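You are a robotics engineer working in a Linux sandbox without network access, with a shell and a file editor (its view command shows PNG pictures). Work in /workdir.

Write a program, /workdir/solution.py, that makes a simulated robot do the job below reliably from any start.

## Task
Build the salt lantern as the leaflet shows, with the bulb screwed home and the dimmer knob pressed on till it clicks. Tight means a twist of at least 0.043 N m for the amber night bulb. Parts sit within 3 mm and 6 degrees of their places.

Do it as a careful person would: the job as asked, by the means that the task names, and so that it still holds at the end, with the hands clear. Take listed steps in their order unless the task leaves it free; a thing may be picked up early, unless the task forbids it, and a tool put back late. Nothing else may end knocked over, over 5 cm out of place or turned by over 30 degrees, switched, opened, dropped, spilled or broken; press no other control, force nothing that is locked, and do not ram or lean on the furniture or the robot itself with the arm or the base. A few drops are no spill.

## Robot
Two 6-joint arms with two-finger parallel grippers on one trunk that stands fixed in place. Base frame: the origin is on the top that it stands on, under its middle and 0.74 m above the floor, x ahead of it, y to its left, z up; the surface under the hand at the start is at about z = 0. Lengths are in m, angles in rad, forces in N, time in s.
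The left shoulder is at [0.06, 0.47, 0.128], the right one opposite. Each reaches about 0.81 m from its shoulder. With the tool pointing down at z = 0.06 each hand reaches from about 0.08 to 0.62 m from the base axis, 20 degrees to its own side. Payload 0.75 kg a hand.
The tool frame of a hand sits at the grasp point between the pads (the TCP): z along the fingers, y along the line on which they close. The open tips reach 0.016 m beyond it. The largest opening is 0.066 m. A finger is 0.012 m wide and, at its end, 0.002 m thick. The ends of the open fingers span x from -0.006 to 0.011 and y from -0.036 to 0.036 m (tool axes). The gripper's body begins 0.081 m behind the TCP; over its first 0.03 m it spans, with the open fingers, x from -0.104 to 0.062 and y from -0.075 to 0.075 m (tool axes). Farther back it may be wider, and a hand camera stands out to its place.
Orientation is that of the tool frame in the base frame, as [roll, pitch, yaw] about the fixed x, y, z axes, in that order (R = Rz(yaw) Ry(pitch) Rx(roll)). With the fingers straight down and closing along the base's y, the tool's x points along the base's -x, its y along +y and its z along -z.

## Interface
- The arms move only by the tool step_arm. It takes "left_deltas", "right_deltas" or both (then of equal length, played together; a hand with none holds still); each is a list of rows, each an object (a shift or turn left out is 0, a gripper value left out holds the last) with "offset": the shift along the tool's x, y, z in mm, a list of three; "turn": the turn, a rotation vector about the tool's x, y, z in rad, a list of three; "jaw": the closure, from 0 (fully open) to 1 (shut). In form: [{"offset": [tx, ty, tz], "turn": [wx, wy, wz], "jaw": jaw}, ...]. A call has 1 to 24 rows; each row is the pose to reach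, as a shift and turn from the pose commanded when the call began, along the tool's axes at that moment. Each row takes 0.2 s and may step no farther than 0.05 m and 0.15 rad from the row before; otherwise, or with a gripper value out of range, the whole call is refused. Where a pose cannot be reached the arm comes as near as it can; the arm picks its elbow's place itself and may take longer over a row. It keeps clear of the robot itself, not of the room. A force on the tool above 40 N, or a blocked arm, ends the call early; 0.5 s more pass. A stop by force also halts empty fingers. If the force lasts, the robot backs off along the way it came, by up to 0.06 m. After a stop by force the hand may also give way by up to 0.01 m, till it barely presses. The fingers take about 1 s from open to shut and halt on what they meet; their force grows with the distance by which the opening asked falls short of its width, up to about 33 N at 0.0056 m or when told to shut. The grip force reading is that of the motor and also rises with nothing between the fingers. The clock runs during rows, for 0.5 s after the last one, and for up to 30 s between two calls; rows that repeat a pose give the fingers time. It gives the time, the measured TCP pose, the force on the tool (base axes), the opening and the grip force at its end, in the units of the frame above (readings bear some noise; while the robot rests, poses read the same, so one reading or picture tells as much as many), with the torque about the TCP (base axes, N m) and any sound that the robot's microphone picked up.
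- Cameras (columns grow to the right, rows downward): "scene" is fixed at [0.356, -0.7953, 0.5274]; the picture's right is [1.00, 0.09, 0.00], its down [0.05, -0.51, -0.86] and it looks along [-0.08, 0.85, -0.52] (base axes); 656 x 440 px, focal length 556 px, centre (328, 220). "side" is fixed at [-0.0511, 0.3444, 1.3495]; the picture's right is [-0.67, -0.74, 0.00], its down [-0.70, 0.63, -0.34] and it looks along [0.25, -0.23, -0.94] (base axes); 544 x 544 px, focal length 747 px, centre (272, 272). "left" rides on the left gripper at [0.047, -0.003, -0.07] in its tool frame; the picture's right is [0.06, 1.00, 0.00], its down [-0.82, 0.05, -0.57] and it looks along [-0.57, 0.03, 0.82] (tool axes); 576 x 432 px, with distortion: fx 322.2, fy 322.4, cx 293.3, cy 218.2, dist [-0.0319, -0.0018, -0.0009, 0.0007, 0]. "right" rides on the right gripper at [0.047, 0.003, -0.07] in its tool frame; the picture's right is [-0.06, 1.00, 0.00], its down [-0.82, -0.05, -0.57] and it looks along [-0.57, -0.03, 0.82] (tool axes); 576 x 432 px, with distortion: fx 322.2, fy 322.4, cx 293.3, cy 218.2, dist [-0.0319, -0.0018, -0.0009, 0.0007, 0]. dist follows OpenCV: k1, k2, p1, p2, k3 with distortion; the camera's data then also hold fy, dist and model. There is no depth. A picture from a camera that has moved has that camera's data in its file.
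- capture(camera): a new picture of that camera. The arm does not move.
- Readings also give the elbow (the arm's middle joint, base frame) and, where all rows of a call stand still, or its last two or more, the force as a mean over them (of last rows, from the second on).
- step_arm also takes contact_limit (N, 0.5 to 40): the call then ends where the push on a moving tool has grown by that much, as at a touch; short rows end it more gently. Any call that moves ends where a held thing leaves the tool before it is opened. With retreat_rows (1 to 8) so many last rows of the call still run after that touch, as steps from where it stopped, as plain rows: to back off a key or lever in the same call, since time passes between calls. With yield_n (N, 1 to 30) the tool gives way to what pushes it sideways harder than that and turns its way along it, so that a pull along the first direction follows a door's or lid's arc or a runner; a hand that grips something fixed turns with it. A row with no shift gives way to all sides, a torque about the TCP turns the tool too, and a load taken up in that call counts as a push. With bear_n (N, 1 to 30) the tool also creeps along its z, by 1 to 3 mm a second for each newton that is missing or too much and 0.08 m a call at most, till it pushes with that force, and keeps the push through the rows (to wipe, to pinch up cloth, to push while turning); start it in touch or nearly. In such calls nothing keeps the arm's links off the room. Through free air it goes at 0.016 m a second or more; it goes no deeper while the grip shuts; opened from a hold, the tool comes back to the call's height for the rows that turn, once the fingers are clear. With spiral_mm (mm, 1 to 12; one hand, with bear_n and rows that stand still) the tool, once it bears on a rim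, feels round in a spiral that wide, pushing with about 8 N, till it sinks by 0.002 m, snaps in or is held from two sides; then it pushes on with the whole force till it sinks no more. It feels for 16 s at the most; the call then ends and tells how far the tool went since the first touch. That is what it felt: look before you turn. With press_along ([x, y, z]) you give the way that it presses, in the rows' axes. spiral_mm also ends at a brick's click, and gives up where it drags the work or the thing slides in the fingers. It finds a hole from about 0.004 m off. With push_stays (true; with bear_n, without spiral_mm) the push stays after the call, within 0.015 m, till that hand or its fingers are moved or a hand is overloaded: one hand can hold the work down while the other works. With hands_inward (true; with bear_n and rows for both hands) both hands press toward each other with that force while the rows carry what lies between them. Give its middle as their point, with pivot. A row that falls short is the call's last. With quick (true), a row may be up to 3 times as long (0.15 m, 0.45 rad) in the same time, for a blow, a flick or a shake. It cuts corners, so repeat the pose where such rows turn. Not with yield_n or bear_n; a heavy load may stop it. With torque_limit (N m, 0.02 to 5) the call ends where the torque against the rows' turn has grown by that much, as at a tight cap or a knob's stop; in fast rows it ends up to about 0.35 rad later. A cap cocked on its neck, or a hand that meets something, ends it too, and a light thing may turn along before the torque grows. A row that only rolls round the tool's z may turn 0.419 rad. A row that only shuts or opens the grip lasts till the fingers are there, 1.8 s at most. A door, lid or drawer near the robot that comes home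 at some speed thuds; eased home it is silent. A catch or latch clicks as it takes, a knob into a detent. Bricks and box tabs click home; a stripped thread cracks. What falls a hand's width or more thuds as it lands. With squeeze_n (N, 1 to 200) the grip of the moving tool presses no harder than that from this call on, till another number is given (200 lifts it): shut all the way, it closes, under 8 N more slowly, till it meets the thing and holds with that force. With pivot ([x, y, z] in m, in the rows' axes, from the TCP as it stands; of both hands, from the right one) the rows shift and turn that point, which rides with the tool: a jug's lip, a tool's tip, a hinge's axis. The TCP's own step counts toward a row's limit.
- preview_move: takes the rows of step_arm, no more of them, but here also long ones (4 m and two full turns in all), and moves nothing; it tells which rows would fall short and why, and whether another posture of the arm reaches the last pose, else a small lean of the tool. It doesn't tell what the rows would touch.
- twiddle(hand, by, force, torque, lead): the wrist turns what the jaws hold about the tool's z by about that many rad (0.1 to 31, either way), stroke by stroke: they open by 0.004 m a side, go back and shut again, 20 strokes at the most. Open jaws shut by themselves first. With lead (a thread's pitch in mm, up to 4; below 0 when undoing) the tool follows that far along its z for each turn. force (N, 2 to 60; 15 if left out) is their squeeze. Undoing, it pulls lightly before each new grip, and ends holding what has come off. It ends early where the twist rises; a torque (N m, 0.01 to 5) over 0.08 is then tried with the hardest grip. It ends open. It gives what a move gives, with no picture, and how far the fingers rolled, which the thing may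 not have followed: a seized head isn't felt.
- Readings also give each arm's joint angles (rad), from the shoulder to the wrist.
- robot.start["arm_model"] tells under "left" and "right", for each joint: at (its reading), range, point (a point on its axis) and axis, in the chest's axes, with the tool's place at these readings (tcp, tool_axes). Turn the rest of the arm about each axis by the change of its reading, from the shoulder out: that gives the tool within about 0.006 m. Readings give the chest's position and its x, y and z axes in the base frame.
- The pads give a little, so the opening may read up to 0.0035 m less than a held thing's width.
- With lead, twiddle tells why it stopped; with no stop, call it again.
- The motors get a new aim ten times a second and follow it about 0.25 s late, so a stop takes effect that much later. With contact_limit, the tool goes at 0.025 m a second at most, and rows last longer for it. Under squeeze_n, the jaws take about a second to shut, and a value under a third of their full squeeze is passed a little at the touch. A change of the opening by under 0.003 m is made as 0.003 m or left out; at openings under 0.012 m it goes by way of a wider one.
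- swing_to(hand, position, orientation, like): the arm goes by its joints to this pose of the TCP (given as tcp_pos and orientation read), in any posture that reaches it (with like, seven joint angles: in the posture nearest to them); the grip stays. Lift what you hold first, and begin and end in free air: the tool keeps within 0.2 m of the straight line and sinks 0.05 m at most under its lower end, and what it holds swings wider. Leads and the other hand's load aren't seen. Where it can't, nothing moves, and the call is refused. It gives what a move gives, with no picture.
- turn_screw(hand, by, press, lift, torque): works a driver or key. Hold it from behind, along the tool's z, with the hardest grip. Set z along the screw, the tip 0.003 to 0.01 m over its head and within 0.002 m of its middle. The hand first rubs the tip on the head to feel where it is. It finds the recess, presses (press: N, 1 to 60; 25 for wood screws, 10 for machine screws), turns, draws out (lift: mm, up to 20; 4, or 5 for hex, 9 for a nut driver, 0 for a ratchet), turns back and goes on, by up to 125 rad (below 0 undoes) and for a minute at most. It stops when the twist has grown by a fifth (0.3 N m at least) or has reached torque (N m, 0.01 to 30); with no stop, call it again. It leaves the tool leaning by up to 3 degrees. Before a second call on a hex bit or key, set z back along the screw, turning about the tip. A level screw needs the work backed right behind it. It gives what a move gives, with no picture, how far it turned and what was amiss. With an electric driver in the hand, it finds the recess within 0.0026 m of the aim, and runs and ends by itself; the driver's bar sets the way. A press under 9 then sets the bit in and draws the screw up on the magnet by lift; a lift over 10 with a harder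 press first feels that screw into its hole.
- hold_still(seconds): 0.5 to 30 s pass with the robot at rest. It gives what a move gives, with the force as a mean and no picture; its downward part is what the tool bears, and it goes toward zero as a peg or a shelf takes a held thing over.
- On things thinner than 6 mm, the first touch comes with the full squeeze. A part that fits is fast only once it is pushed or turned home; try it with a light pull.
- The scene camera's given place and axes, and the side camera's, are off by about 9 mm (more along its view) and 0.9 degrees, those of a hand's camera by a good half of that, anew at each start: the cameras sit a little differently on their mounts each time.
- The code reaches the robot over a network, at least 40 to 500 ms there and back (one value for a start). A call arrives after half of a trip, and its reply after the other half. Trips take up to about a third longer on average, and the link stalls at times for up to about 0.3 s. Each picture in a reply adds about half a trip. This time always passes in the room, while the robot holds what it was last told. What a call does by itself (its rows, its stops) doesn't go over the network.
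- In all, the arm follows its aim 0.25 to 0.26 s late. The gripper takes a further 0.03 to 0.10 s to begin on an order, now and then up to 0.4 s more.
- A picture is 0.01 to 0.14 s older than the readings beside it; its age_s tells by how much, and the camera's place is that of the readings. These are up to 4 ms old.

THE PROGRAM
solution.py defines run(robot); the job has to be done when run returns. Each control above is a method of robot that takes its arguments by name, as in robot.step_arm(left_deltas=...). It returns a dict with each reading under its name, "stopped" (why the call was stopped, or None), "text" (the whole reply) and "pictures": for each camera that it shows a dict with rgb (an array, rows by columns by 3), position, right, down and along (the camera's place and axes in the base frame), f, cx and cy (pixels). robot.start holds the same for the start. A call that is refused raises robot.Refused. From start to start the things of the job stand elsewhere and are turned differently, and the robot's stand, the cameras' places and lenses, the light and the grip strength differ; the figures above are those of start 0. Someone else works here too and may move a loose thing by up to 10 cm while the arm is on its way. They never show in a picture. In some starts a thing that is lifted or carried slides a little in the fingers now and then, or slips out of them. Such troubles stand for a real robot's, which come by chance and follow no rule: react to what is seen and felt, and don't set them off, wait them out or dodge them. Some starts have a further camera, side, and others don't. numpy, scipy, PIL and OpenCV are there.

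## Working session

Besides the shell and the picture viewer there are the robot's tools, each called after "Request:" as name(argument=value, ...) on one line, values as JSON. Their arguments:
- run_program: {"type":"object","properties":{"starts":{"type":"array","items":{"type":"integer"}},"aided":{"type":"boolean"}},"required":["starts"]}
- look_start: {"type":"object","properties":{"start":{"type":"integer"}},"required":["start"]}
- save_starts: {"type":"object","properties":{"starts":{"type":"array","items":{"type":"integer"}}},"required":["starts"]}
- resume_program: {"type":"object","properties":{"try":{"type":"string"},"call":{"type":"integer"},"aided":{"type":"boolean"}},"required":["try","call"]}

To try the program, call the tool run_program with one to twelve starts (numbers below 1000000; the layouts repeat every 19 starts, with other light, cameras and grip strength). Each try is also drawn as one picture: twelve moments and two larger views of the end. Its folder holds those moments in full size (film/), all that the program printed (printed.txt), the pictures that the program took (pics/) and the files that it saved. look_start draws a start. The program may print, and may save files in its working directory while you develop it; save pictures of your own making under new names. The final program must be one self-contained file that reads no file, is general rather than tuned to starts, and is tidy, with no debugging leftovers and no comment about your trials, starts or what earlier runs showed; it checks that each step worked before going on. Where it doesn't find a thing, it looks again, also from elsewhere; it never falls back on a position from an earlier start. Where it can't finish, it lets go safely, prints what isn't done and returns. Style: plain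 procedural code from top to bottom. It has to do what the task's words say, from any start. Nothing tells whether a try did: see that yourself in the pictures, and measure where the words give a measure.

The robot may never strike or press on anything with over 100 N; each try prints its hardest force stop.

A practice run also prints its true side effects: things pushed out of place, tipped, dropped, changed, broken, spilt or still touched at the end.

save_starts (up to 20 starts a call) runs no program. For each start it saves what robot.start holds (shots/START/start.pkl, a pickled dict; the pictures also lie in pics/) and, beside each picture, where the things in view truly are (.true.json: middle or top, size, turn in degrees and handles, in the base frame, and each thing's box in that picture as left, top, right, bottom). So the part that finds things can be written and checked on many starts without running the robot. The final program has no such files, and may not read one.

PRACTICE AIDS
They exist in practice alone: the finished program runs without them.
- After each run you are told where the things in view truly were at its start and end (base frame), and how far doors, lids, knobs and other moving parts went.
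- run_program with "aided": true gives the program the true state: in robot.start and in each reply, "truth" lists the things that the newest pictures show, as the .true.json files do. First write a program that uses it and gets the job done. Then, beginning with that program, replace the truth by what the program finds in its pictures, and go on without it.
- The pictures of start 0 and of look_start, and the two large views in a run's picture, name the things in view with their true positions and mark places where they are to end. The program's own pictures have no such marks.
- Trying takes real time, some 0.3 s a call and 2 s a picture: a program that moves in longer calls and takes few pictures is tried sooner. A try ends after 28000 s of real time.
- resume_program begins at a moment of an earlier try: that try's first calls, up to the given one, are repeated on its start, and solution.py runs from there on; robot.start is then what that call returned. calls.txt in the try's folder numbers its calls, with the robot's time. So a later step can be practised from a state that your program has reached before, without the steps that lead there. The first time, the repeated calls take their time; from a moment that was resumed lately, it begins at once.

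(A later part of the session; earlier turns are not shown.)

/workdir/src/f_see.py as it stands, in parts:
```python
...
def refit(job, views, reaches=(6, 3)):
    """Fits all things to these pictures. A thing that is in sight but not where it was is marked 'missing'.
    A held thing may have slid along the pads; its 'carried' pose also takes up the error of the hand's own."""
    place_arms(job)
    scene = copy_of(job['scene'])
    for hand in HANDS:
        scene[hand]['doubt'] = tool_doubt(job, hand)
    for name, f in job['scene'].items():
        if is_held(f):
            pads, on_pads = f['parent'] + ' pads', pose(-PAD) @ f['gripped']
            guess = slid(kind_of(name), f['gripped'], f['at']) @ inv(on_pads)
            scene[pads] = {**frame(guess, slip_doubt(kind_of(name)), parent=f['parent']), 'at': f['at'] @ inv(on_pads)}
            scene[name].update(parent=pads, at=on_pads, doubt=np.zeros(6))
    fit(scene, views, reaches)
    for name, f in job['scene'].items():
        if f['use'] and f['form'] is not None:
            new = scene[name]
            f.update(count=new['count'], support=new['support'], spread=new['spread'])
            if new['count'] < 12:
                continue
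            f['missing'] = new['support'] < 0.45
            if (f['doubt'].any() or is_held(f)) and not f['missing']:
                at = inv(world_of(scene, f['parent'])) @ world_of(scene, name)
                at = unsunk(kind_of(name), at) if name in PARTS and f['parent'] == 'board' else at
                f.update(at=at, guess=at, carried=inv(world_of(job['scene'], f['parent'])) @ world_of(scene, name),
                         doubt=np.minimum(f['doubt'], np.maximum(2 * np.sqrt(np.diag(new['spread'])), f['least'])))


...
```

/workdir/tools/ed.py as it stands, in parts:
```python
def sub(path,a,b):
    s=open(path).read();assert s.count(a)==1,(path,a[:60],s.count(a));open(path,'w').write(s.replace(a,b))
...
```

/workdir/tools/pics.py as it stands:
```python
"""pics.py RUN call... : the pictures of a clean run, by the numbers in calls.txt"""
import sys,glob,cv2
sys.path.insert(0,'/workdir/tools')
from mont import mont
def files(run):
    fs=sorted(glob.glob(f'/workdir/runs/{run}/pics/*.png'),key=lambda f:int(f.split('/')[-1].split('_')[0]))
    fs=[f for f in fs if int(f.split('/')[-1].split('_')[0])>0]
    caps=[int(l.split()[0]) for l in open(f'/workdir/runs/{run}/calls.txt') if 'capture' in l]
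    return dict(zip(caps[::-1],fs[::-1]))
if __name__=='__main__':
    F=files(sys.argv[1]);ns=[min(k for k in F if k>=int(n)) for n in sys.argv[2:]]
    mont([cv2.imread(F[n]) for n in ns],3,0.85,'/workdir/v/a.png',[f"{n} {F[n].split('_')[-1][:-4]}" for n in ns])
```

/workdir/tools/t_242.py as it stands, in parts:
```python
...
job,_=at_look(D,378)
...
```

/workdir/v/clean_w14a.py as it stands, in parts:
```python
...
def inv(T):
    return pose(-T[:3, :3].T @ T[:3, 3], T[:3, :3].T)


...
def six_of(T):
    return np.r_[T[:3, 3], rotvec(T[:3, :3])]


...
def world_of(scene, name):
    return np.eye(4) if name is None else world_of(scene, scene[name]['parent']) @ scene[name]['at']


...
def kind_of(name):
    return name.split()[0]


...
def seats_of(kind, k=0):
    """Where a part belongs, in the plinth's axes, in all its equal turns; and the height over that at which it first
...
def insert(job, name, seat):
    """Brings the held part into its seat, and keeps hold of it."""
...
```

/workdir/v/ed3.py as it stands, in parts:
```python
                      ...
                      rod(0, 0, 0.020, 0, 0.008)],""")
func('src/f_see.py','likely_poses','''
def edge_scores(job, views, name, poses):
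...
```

```bash
cd /workdir; cat src/j_steps.py; cat tools/t_anchor.py tools/t_242.py
```

```text
# ---------------------------------------------------------------- the steps

COUNT = {'knob': 1, 'reflector': 1, 'bulb': 1, 'post': 4, 'tile': 4, 'roof': 1, 'dome': 1}
TIGHT = 0.065
PITCH = 2.8
STROKE = 3.2


def open_seats(job, kind):
    return [k for k in range(COUNT[kind]) if (kind, k) not in job['built']]


def world_seats(job, kind, k):
    """A seat's equal poses in the world's axes, and the height from which a part is brought down to it."""
    seats, entry = seats_of(kind, k)
    return world_of(job['scene'], 'plinth') @ seats, entry + 0.012


def find_again(job, name):
    """Searches for a thing that is gone, beginning where it was last seen. It may have been moved, or have fallen."""
    if not is_lost(job, name):
        return True
    fallen = name not in job['scene']
    last = (job['last seen'].get(name, job['scene']['board']['at']) if fallen else world_of(job['scene'], name))[:3, 3]
    if fallen or kind_of(name) in BOXES:
        return find_fallen(job, name, last) or (name in LOOSE and find_things(job, [name]))
    return find_things(job, [name], last) or (name in LOOSE and find_fallen(job, name, last))


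def make_room(job, name):
    """Moves a loose part that lies close to this one to a free place; tells whether there was one."""
    def middle(part):
        return apply(world_of(job['scene'], part), SHAPES[kind_of(part)]['solids'][0, :3])

    near = [(np.linalg.norm(middle(other) - middle(name)), other) for other in LOOSE
            if other != name and is_known(job, other) and other not in job['built'].values()]
    for distance, other in sorted(near):
        ways = ways_to_take(job, other) if distance < 0.08 else []
        if ways:
            park(job, OTHER[ways[0][1]])
            pick_up(job, other, *ways[0][1:])
            lift(job, ways[0][1], 0.03)
            look(job, ways[0][1])
            set_aside(job, other)
            return True
    return False


def take_part(job, kind):
    """Takes up the next part: for the open seat that is hardest to reach, the one that suits it best. Fallen parts come
    first, and last those that could not be taken before."""
    if kind == 'bulb' and kind in job['scene']:
        job['scene'][kind]['missing'] = True
    names = [name for name in PARTS if kind_of(name) == kind and name not in job['built'].values()]
    names = [name for name in names if find_again(job, name)]
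    demand(names, f'the {kind} is not to be found')
    names = [name for name in names if job['put off'].count(name) == min(map(job['put off'].count, names))]
    names = [name for name in names if job['scene'][name].get('fallen')] or names
    plans = [min([(*plan_grip(job, name, *world_seats(job, kind, k)), name, k) for name in names], key=lambda plan: plan[0])
             for k in open_seats(job, kind)]
    cost, hand, hold, name, k = max(plans, key=lambda plan: plan[0])
    if cost > 6:
        relay = plan_relay(job, name, *world_seats(job, kind, k))
        cost, hand, hold = min((cost, hand, hold), relay, key=lambda plan: plan[0])
    if cost > 25 and make_room(job, name):
        raise Setback(f'another part lay in the way of the {kind}')
    if hand:
        park(job, OTHER[hand])
        pick_up(job, name, hand, hold)
    elif kind == 'tile' and abs(world_of(job['scene'], name)[2, 0]) > 0.5:
        hand = raise_tile(job, name)
    else:
        forget(job, name)
        job['put off'].append(name)
        raise Setback(f'the {kind} seems to lie where the hands cannot take it')
    job['meant for'] = k
    lift(job, hand, 0.03)
    look(job, hand)
    return name


def seat_for(job, name):
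    """The number and pose of an open seat that the held part can be brought to with the present grip, or None."""
    kind = kind_of(name)
    if kind == 'bulb' and job['scene'][name]['at'][2, 2] > -np.cos(7 * DEG):
        return None
    options = [(*plan_seat(job, name, *world_seats(job, kind, k)), k) for k in open_seats(job, kind)]
    cost, i, k = min(options, key=lambda option: option[0] - 3 * (option[2] == job['meant for']))
    return (k, seats_of(kind, k)[0][i]) if cost < 8 else None


def turn_bulb(job, hand, angle):
    """Turns the bulb between the fingers by this angle at most; tells whether the twist rose."""
    reply = take_in(job, job['robot'].twiddle(hand=hand, by=angle, force=SQUEEZE['bulb'], torque=TIGHT,
                                              lead=PITCH * np.sign(angle)))
    lose_aim(job, hand)
    return 'twist' in str(reply['stopped'])


def off_home(job, name, seat):
    """How far a part that was let go is from its seat: sideways, above, and in lean."""
    off = six_of(inv(seat) @ job['scene'][name]['at'])
    return np.linalg.norm(off[:2]), off[2], np.linalg.norm(off[3:5])


def build_in(job, kind):
    """Brings one part of this kind to its seat. The bulb gets its first turn."""
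    scene = job['scene']
    if held_part(job) and kind_of(held_part(job)) != kind:
        set_aside(job, held_part(job))
    name = held_part(job) or take_part(job, kind)
    for _ in range(3):
        if not seat_for(job, name):
            hand_over(job, name, *world_seats(job, kind, job['meant for']))
    demand(seat_for(job, name), f'no grip was found that suits the {kind}')
    (k, seat), hand = seat_for(job, name), scene[name]['parent']
    insert(job, name, seat)
    if kind == 'bulb':
        park(job, OTHER[hand])
        turn_bulb(job, hand, 2 * np.pi)
    let_go(job, name, seat @ shift(z=0.005 * (kind == 'bulb')))
    job['built'][kind, k] = name
    look(job, hand, OTHER[hand])
    aside, above, lean = off_home(job, name, seat)
    unseen = scene[name]['missing'] or (kind == 'dome' and scene[name]['support'] < 0.7)
    if unseen or aside > 0.004 or above > (0.011 if kind == 'bulb' else 0.004) or lean > 6 * DEG:
        unbuild(job, name)
        raise Setback(f'the {kind} is not home')


def come_over(job, name, point, aims, costs, gap):
    """Brings the hand that suits best over a point of a part and looks at it; gives that hand and the best of the aims
    (tool poses from the point)."""
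    tools, options = pose(apply(world_of(job['scene'], name), point)) @ aims, []
    for hand in HANDS:
        way = np.abs(joints_to(job, hand, tools) - job[hand]['q']).sum(1)
        totals, solids = costs + reach_cost(job, hand, tools, 0.03) + 0.3 * way, fixed_obstacles(job, hand, name)
        options.append((*cheapest_clear(job, hand, tools, totals, 0.03, solids, hand_balls(gap)), hand))
    _, i, hand = min(options, key=lambda option: option[0])
    demand(i is not None and park(job, OTHER[hand]), f'the {name} is out of reach')
    set_jaw(job, hand, gap, squeeze_n=200)
    demand(travel(job, hand, joints_to(job, hand, shift(z=0.02 + gap / 2) @ tools[i])), f'there is no way to the {name}')
    try:
        eye_up(job, name, hand)
    except Setback:
        unbuild(job, name)
        raise
    return hand, aims[i]


def press_knob(job):
    """Presses the knob with the shut fingertips, ever harder, till it clicks."""
    tilts = np.repeat([0, -12, 12, -24, 24], len(ROUND)) * DEG
    aims = np.tile(ROUND, (5, 1, 1)) @ pose(axes=DOWN @ spun(tilts, 1)) @ pose(-TIP)
    hand, aim = come_over(job, 'knob', 0.016 * UP, aims, 8 * tilts ** 2, 0.0)
    target = pose(apply(world_of(job['scene'], 'knob'), 0.016 * UP)) @ aim
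    slide(job, hand, shift(z=0.004) @ target, 0.004)
    steer(job, hand, target, TIP)
    slide(job, hand, shift(z=-0.002) @ target, 0.0015, free=False)
    for _ in range(8):
        if job['clicked'] or job['reply'][hand + '_force'][2] > 31 or not bear_down(job, hand, 5, TIP):
            break
    lift(job, hand, 0.03)
    demand(job['clicked'], 'the knob did not click')


def roll_wrist(job, hand, angle, sink=0.0, **options):
    """Rolls the hand with its last joint till that reads this angle, and lets it sink so far meanwhile."""
    arm = job[hand]
    step = np.r_[(joints_to(job, hand, shift(z=-sink) @ true_tool(job, hand)) - arm['q'])[:5], angle - arm['q'][5]]
    return send(job, hand, np.linspace(arm['aim'], arm['aim'] + step, int(abs(step[5]) / 0.14) + 2)[1:], **options)


def run_bulb_down(job, hand, height):
    """Turns the loose bulb in strokes of the wrist, till it is nearly this much lower."""
    sink = PITCH * MM * STROKE / (2 * np.pi)
    for _ in range(min(3, int((height - 0.001) / sink))):
        roll_wrist(job, hand, -STROKE / 2)
        set_jaw(job, hand, 0.0, squeeze_n=SQUEEZE['bulb'])
        send(job, hand, [job[hand]['aim']] * 2)
        is_loose = roll_wrist(job, hand, STROKE / 2, sink, torque_limit=1.5 * TIGHT)
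        set_jaw(job, hand, OPENING['bulb'])
        if not is_loose:
            break
    roll_wrist(job, hand, -STROKE / 2)


def tighten_bulb(job):
    """Screws the bulb down till the twist has risen twice running, and looks whether it is home. If it jammed before,
    it is first turned back."""
    scene, seat = job['scene'], seats_of('bulb')[0][0]
    hand, aim = come_over(job, 'bulb', 0.041 * UP, ROUND @ pose(PAD[2] * UP, DOWN), 0.0, OPENING['bulb'])
    target = pose(apply(world_of(scene, 'plinth'), (scene['bulb']['at'][2, 3] + 0.041) * UP)) @ aim
    slide(job, hand, shift(z=0.01) @ target, 0.005)
    slide(job, hand, target, 0.003)
    steer(job, hand, target, PAD * UP, 0.5 * MM)
    if job['jammed']:
        turn_bulb(job, hand, -3.0)
    else:
        run_bulb_down(job, hand, off_home(job, 'bulb', seat)[1])
    risen = turn_bulb(job, hand, 5.0) and turn_bulb(job, hand, 1.5) and true_tool(job, hand)[2, 3] > target[2, 3] - 0.022
    put(job, 'bulb', seat, doubt_of(0.5, 3, 0.5, 0), 'plinth', doubt_of(0.3, 0.3, 0.3, 0))
    draw_back(job, hand, OPENING['bulb'], 0.04)
    spots = apply(world_of(scene, 'bulb'), np.outer((0.015, 0.04, 0.06), UP))
    go_to_look(job, OTHER[hand], spots, (0.2, 0.25), np.array([30, 40]) * DEG)
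    eye_up(job, 'bulb', OTHER[hand], hand)
    job['tight'] = risen and off_home(job, 'bulb', seat)[1] < 0.002
    job['jammed'] = risen and not job['tight']
    demand(job['tight'], 'the bulb is not screwed home')


def check_built(job):
    """Looks from other sides for the built-in parts that a picture missed; one that stays unseen is built in anew."""
    for name in missed_parts(job):
        f, avoid = job['scene'][name], []
        f['doubt'] = doubt_of(1.5, 2, 1, 1)
        spots = apply(world_of(job['scene'], name), f['form']['edges'][::12, :3])
        hand = 'right' if spots[:, 1].mean() < 0.05 else 'left'
        hand = OTHER[hand] if load_of(job, hand) else hand
        for _ in range(3):
            if f['missing'] and park(job, OTHER[hand]):
                go_to_look(job, hand, spots, (0.24, 0.29), np.array([45, 60, 35]) * DEG, avoid=avoid)
                look(job, hand)
                avoid.append(world_of(job['scene'], hand + ' eye')[:3, 3])
        if f['missing']:
            print(f'A {kind_of(name)} has left its place.')
            unbuild(job, name)


def whats_left(job):
    """The steps that are not done, in the leaflet's order."""
    steps = []
    for kind in COUNT:
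        steps += [kind] * len(open_seats(job, kind))
        steps += ['pressing the knob'] * (kind == 'knob' and not job['clicked'])
        steps += ['tightening the bulb'] * (kind == 'bulb' and not job['tight'])
    return steps


def do_step(job, step):
    demand(find_again(job, 'plinth'), 'the plinth is not to be found')
    if step == 'pressing the knob':
        press_knob(job)
    elif step == 'tightening the bulb':
        tighten_bulb(job)
    else:
        build_in(job, step)


def attempt(job, action, *arguments):
    """Tells whether an action went through."""
    try:
        action(job, *arguments)
    except (Setback, job['robot'].Refused) as setback:
        print(f'Setback: {setback}.')
        return False
    return True


def run(robot):
    job = new_job(robot)
    setbacks = 0 if attempt(job, survey) else np.inf
    while whats_left(job) and setbacks < 9:
        setbacks = 0 if attempt(job, do_step, whats_left(job)[0]) else setbacks + 1
        attempt(job, check_built)
        held = held_part(job)
        if held and (setbacks == 9 or (setbacks % 3 == 0 and kind_of(held) != 'tile')):
            attempt(job, set_aside, held)
    for hand in HANDS:
        attempt(job, park, hand)
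    print('Not done: ' + ', '.join(whats_left(job)) + '.' if whats_left(job) else 'The lantern is built.')
import sys;sys.path.insert(0,'/workdir/tools')
import os;os.environ['OMP_NUM_THREADS']='1';os.environ['OPENBLAS_NUM_THREADS']='1'
from rr import *
from multiprocessing import Pool
cv2.setNumThreads(1)
np.set_printoptions(precision=2,suppress=True,linewidth=200)
PLAY=np.array([.6,.6,.2,.1,.1,2])/SIX
POL={'free':None,'seat':(0,1),'clamp':(1,1),'half':(.5,1),'half tight':(.5,.6)}
def one(run):
    D=load(run);out={p:[] for p in POL};state={p:{} for p in POL};tilts=[]
    for n,hands,a,b in D['looks']:
        j=pickle.loads(b)
        if ('post',0) not in j['built'] and not any(k[0]=='post' for k in j['built']): continue
        if ('roof',0) in j['built']: break
        _,views=at_look(D,n)
        truth=[t for c in D['calls'] if n-len(hands)<c[0]<=n for t in c[3].get('truth',[])]
        for p,pol in POL.items():
            job=unslim(a);ja=unslim(b)
            for k in ('fix','spread'): job[k]=ja[k]
            for h in HANDS: job[h]=ja[h]
            held=held_part(job)
            if held and held in ja['scene']: job['scene'][held]['at']=ja['scene'][held]['at']
            posts={k:nm for (kind,k),nm in job['built'].items() if kind=='post'}
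            for k,nm in posts.items():
                if nm in state[p]: job['scene'][nm]=state[p][nm]
            refit(job,{h+' eye':views[h+' eye'] for h in hands if ja[h]['located'] or h==hands[0]})
            sc=job['scene']
            for k,nm in posts.items():
                f=sc[nm];seat=seats_of('post',k)[0][0]
                if pol:
                    f['guess']=seat@nudge(pol[0]*np.clip(six_of(inv(seat)@f['at']),-PLAY,PLAY))
                    if pol[1]<1: f['least']=doubt_of(.4,.2,.15,.5);f['doubt']=np.minimum(f['doubt'],f['least'])
                state[p][nm]=f
            if held and kind_of(held)=='tile' and len(hands)==2:
                c=apply(held_at(job,held),(0,0,.05));T=[t for t in truth if 'tile' in t['name'] and t['centre'][2]>0.16];P=[t for t in truth if 'post' in t['name']];PL=[t for t in truth if 'plinth' in t['name']]
                if T and P and PL:
                    Rz=spun(wrap(np.radians(PL[0]['yaw'])-yaw_of(world_of(sc,'plinth')),np.pi/2),2)
                    across=held_at(job,held)[:3,0]
                    for nm in posts.values():
                        top=apply(world_of(sc,nm),POST_HIGH*UP)
                        if np.linalg.norm((top-c)[:2])<0.07:
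                            rel=Rz@(top-c);e=min([((np.array(t['centre'])-T[0]['centre'])-rel)[:2] for t in P],key=np.linalg.norm)
                            if np.linalg.norm(e)<0.02: out[p].append((abs(e@across[:2])*1e3,np.linalg.norm(e)*1e3))
                    tilts+=[t['tilt'] for t in P]
    return run,out,max(tilts or [0])
if __name__=='__main__':
    runs=[os.path.basename(d) for d in sorted(sum([glob.glob(f'/workdir/runs/{r}*') for r in sys.argv[1:]],[]))];tot={p:[] for p in POL}
    with Pool(2) as P:
        for run,out,t in P.imap(one,runs):
            print(run,'tilt',t,*[f"{p} {np.sqrt((np.array(v)**2).mean(0))}" for p,v in out.items() if v],flush=True)
            for p in POL: tot[p]+=out[p]
    for p,v in tot.items(): v=np.array(v);print(p,len(v),'rms',np.sqrt((v**2).mean(0)),'p95',np.percentile(v,95,axis=0),'max',v.max(0))
import sys;sys.path.insert(0,'/workdir/tools')
from rr import *
import json
from pics import files
np.set_printoptions(precision=1,suppress=True,linewidth=200)
D=load('049_start242');F=files('048_start242')
job,_=at_look(D,378)
name=held_part(job);print(name,job['built'])
def pic(n):
    p=json.load(open(F[n][:-3]+'json'));p['rgb']=cv2.imread(F[n])[...,::-1].copy();return F[n].split('_')[-1][:-4],p
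class R:
    def __init__(s): s.q=[]
    def capture(s,camera): 
        h,p=s.q.pop(0);assert h==camera;return {'pictures':{h:p},'text':''}
job['robot']=R()
M.listen=lambda job,r:r
seat=min(seats_of('tile',1)[0],key=lambda s:np.linalg.norm(off_seat(job,name,s)[3:]))
ims=[];lab=[]
for n in map(int,sys.argv[1:]):
    job['robot'].q=[pic(n),pic(n+1)]
    for h,p in job['robot'].q: job[h]['q']=joints_of(h,make_view(p)['given']@inv(job[h]['given mount']))
    place_arms(job)
    views=M._look(job,'left','right');f=job['scene'][name]
    print(n,[job[h]['located'] for h in HANDS],'off',off_seat(job,name,on_posts(job,'tile',seat)@shift(z=seats_of('tile')[1]))*SIX,f"{f['support']:.2f}/{f['count']}",'slip',six_of(inv(f['gripped'])@f['at'])*SIX,*[f"{p}:{job['scene'][p]['support']:.2f}" for p in job['scene'] if 'post' in p])
    print("      ",six_of(inv(seats_of("post",1)[0][0])@job["scene"]["post 0"]["at"])*SIX,job["scene"]["post 0"]["doubt"]*SIX)
    for e,v in views.items():
        a=dbg.draw(M,job['scene'],e,v,3);ims.append(a[0:720,600:1320]);lab.append(f'{n} {e}')
for k in range(4):
    p=job['built']['post',k];print(k,p,six_of(inv(seats_of('post',k)[0][0])@job['scene'][p]['at'])*SIX)
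mont(ims[:6],3,0.85,'v/a.png',lab[:6])
```

```bash
cd /workdir; cp -r src v/src_w14a; python3 - <<'E'
import sys;sys.path.insert(0,'tools')
from ed import sub
sub('src/f_see.py',"""    A held thing may have slid along the pads; its 'carried' pose also takes up the error of the hand's own.\"\"\"
""","""    A held thing may have slid along the pads; its 'carried' pose also takes up the error of the hand's own.
    A built-in post has little play, so each fit draws it toward its seat anew.\"\"\"
""")
sub('src/f_see.py',"""                f.update(at=at, guess=at, carried=inv(world_of(job['scene'], f['parent'])) @ world_of(scene, name),
""","""                f.update(at=at, guess=f['guess'] if (kind_of(name), f['parent']) == ('post', 'plinth') else at,
                         carried=inv(world_of(job['scene'], f['parent'])) @ world_of(scene, name),
""")
E
diff -r src v/src_w14a; python3 tools/build.py; python3 tools/lint.py | tail -20; cat tools/rr.py | head -60
```

```text
diff -r src/f_see.py v/src_w14a/f_see.py
132,133c132
<     A held thing may have slid along the pads; its 'carried' pose also takes up the error of the hand's own.
<     A built-in post has little play, so each fit draws it toward its seat anew."""
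---
>     A held thing may have slid along the pads; its 'carried' pose also takes up the error of the hand's own."""
155,156c154
<                 f.update(at=at, guess=f['guess'] if (kind_of(name), f['parent']) == ('post', 'plinth') else at,
<                          carried=inv(world_of(job['scene'], f['parent'])) @ world_of(scene, name),
---
>                 f.update(at=at, guess=at, carried=inv(world_of(job['scene'], f['parent'])) @ world_of(scene, name),
unused on_posts job
unused coming_in side
unused coming_in hold
unused tipping pivot
unused plan_tipping job
unused plan_tipping solids
unused plan_tipping tools
unused plan_shove job
unused plan_shove solids
unused plan_shove tools
unused plan_shove extra
unused runs_of across
unused plan_raising finish
unused shove side
unused open_seats job
unused make_room name
unused make_room middle
undefined set()
unused globals set()
long lines [] lines 2942
"""offline access to a harness run"""
import sys;sys.path.insert(0,'/workdir/tools')
import lib,glob,pickle,cv2,numpy as np
from mont import mont
import dbg
M=lib.load(sorted(glob.glob('/workdir/src/[a-z]_*.py'))+['/workdir/dev/harness.py']);globals().update({k:v for k,v in M.__dict__.items() if k[0]!='_'})
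def load(run):
    return pickle.load(open(glob.glob(f'/workdir/runs/{run}*')[0]+'/log.pkl','rb'))
def picture(D,n):
    c=[c for c in D['calls'] if c[0]==n][0];(h,p),=c[3]['pictures'].items()
    return h,{**p,'rgb':cv2.imdecode(p['png'],1)}
def at_look(D,n,after=True):
    n,hands,a,b=[l for l in D['looks'] if l[0]>=n][0];job=unslim(b if after else a);views={}
    for k,h in enumerate(hands):
        h,p=picture(D,n-len(hands)+1+k);v=make_view(p);job[h]['view']=mask_fingers(v,job[h]['mount'],job[h]['gap']);views[h+' eye']=v
        job[h]['q']=unslim(b)[h]['q']
    place_arms(job)
    return job,views
def show(run,ns,cols=2,scale=1.3,crop=None,dots=True,out='v/a.png'):
    D=load(run);ims=[];lab=[]
    for n in ns or [l[0] for l in D['looks']]:
        job,views=at_look(D,n)
        for e,v in views.items():
            a=dbg.draw(M,job['scene'] if dots else {e:frame(np.eye(4))},e,v,scale)
            if crop: a=a[int(crop[1]*scale):int(crop[3]*scale),int(crop[0]*scale):int(crop[2]*scale)]
            ims.append(a);lab.append(f'{n} {e}')
    mont(ims,cols,1,out,lab)
if __name__=='__main__':
    import argparse;p=argparse.ArgumentParser();p.add_argument('run');p.add_argument('ns',type=int,nargs='*');p.add_argument('-c',type=int,default=2);p.add_argument('-s',type=float,default=1.2);p.add_argument('-x',type=int,nargs=4);p.add_argument('-n',action='store_true');a=p.parse_args()
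    show(a.run,a.ns,a.c,a.s,a.x,not a.n)
```

```bash
cd /workdir; python3 - <<'E'
s=open('tools/t_242.py').read()
s=s.replace("class R:","""for k in range(4):
    f=job['scene'][job['built']['post',k]];f['guess']=min(seats_of('post',k)[0],key=lambda s:np.linalg.norm(six_of(inv(s)@f['at'])[3:]))
class R:""")
open('tools/t_242b.py','w').write(s)
E
python3 tools/t_242b.py 374 377 380 384 387 390 394 397 400
```

```text
tile 2 {('knob', 0): 'knob', ('reflector', 0): 'reflector', ('bulb', 0): 'bulb', ('post', 2): 'post 2', ('post', 3): 'post 3', ('post', 1): 'post 0', ('post', 0): 'post 1', ('tile', 0): 'tile 3'}
374 [True, True] off [-0.3  1.1  9.  -1.4 -2.9 -0.2] 0.89/128 slip [ 0.1 -0.9  0.7 -1.  -0.   0.2] post 0:0.85 post 1:0.78 post 2:0.94 post 3:0.92
       [ 0.9  0.3 -0.1  0.1  0.2 -0.3] [0.5 0.5 0.4 0.3 0.3 0.6]
377 [True, True] off [ 2.  -1.2  0.4 -0.7 -0.9 -1.2] 0.90/151 slip [ 0.2 -0.1  0.9 -0.1 -0.2  0.1] post 0:0.82 post 1:0.78 post 2:0.92 post 3:0.92
       [ 2.2 -0.2 -0.4  0.2  0.1 -0.4] [0.5 0.5 0.4 0.3 0.3 0.6]
380 [True, True] off [ 2.5 -0.8 10.8 -0.2 -0.8 -1.3] 0.89/145 slip [ 0.3  0.3  1.   0.3 -0.2  0.1] post 0:0.84 post 1:0.77 post 2:0.91 post 3:0.94
       [ 2.5 -0.5 -0.8  0.2  0.2 -0.5] [0.5 0.5 0.4 0.3 0.3 0.6]
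384 [True, True] off [ 2.1 -0.4  8.3 -1.  -3.   0.5] 0.90/149 slip [ 0.2  0.3  1.   0.4 -0.2  0.1] post 0:0.83 post 1:0.77 post 2:0.89 post 3:0.94
       [ 0.7  0.3  0.2  0.1  0.  -0.2] [0.5 0.5 0.4 0.3 0.3 0.6]
387 [True, True] off [ 4.  -1.1  0.4 -0.5 -0.5  1.1] 0.87/150 slip [ 0.2  0.5  0.9  0.7 -0.2  0.1] post 0:0.80 post 1:0.74 post 2:0.84 post 3:0.94
       [ 0.9  0.1  0.2  0.1  0.2 -0.2] [0.5 0.5 0.4 0.3 0.3 0.6]
390 [True, True] off [ 4.3 -1.6 11.6 -0.4 -0.3  1. ] 0.91/139 slip [ 0.2  0.6  0.8  0.7 -0.2  0.1] post 0:0.77 post 1:0.78 post 2:0.88 post 3:0.95
       [ 0.6  0.2  0.1  0.1  0.1 -0.2] [0.5 0.5 0.4 0.3 0.3 0.6]
394 [True, True] off [ 4.8  0.2  7.9 -1.4 -2.8  1. ] 0.88/148 slip [ 0.2  0.5  0.8  0.7 -0.2  0.1] post 0:0.86 post 1:0.80 post 2:0.87 post 3:0.94
       [ 0.7  0.1  0.1  0.1  0.  -0.3] [0.5 0.5 0.4 0.3 0.3 0.6]
397 [True, True] off [ 5.2 -1.3  0.4 -0.5 -0.7  2. ] 0.79/170 slip [ 0.2  0.7  0.9  0.8 -0.2  0.1] post 0:0.80 post 1:0.76 post 2:0.87 post 3:0.95
       [ 0.8  0.1  0.1  0.1  0.2 -0.2] [0.5 0.5 0.4 0.3 0.3 0.6]
400 [True, True] off [ 5.3 -1.9 11.1 -0.  -0.5  1.8] 0.84/160 slip [ 0.1  1.   0.9  1.1 -0.1  0.1] post 0:0.81 post 1:0.80 post 2:0.86 post 3:0.95
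       [ 0.7  0.1  0.1  0.2  0.1 -0.2] [0.5 0.5 0.4 0.3 0.3 0.6]
0 post 1 [-0.1  0.   0.1  0.2  0.1  0.2]
1 post 0 [ 0.7  0.1  0.1  0.2  0.1 -0.2]
2 post 2 [ 0.  -0.2 -0.   0.2 -0.1  0.1]
3 post 3 [-0.1 -0.1 -0.2 -0.1 -0.  -0. ]
```

```bash
cd /workdir; cp solution.py v/clean_w15a.py
```

```text
(no output)
```

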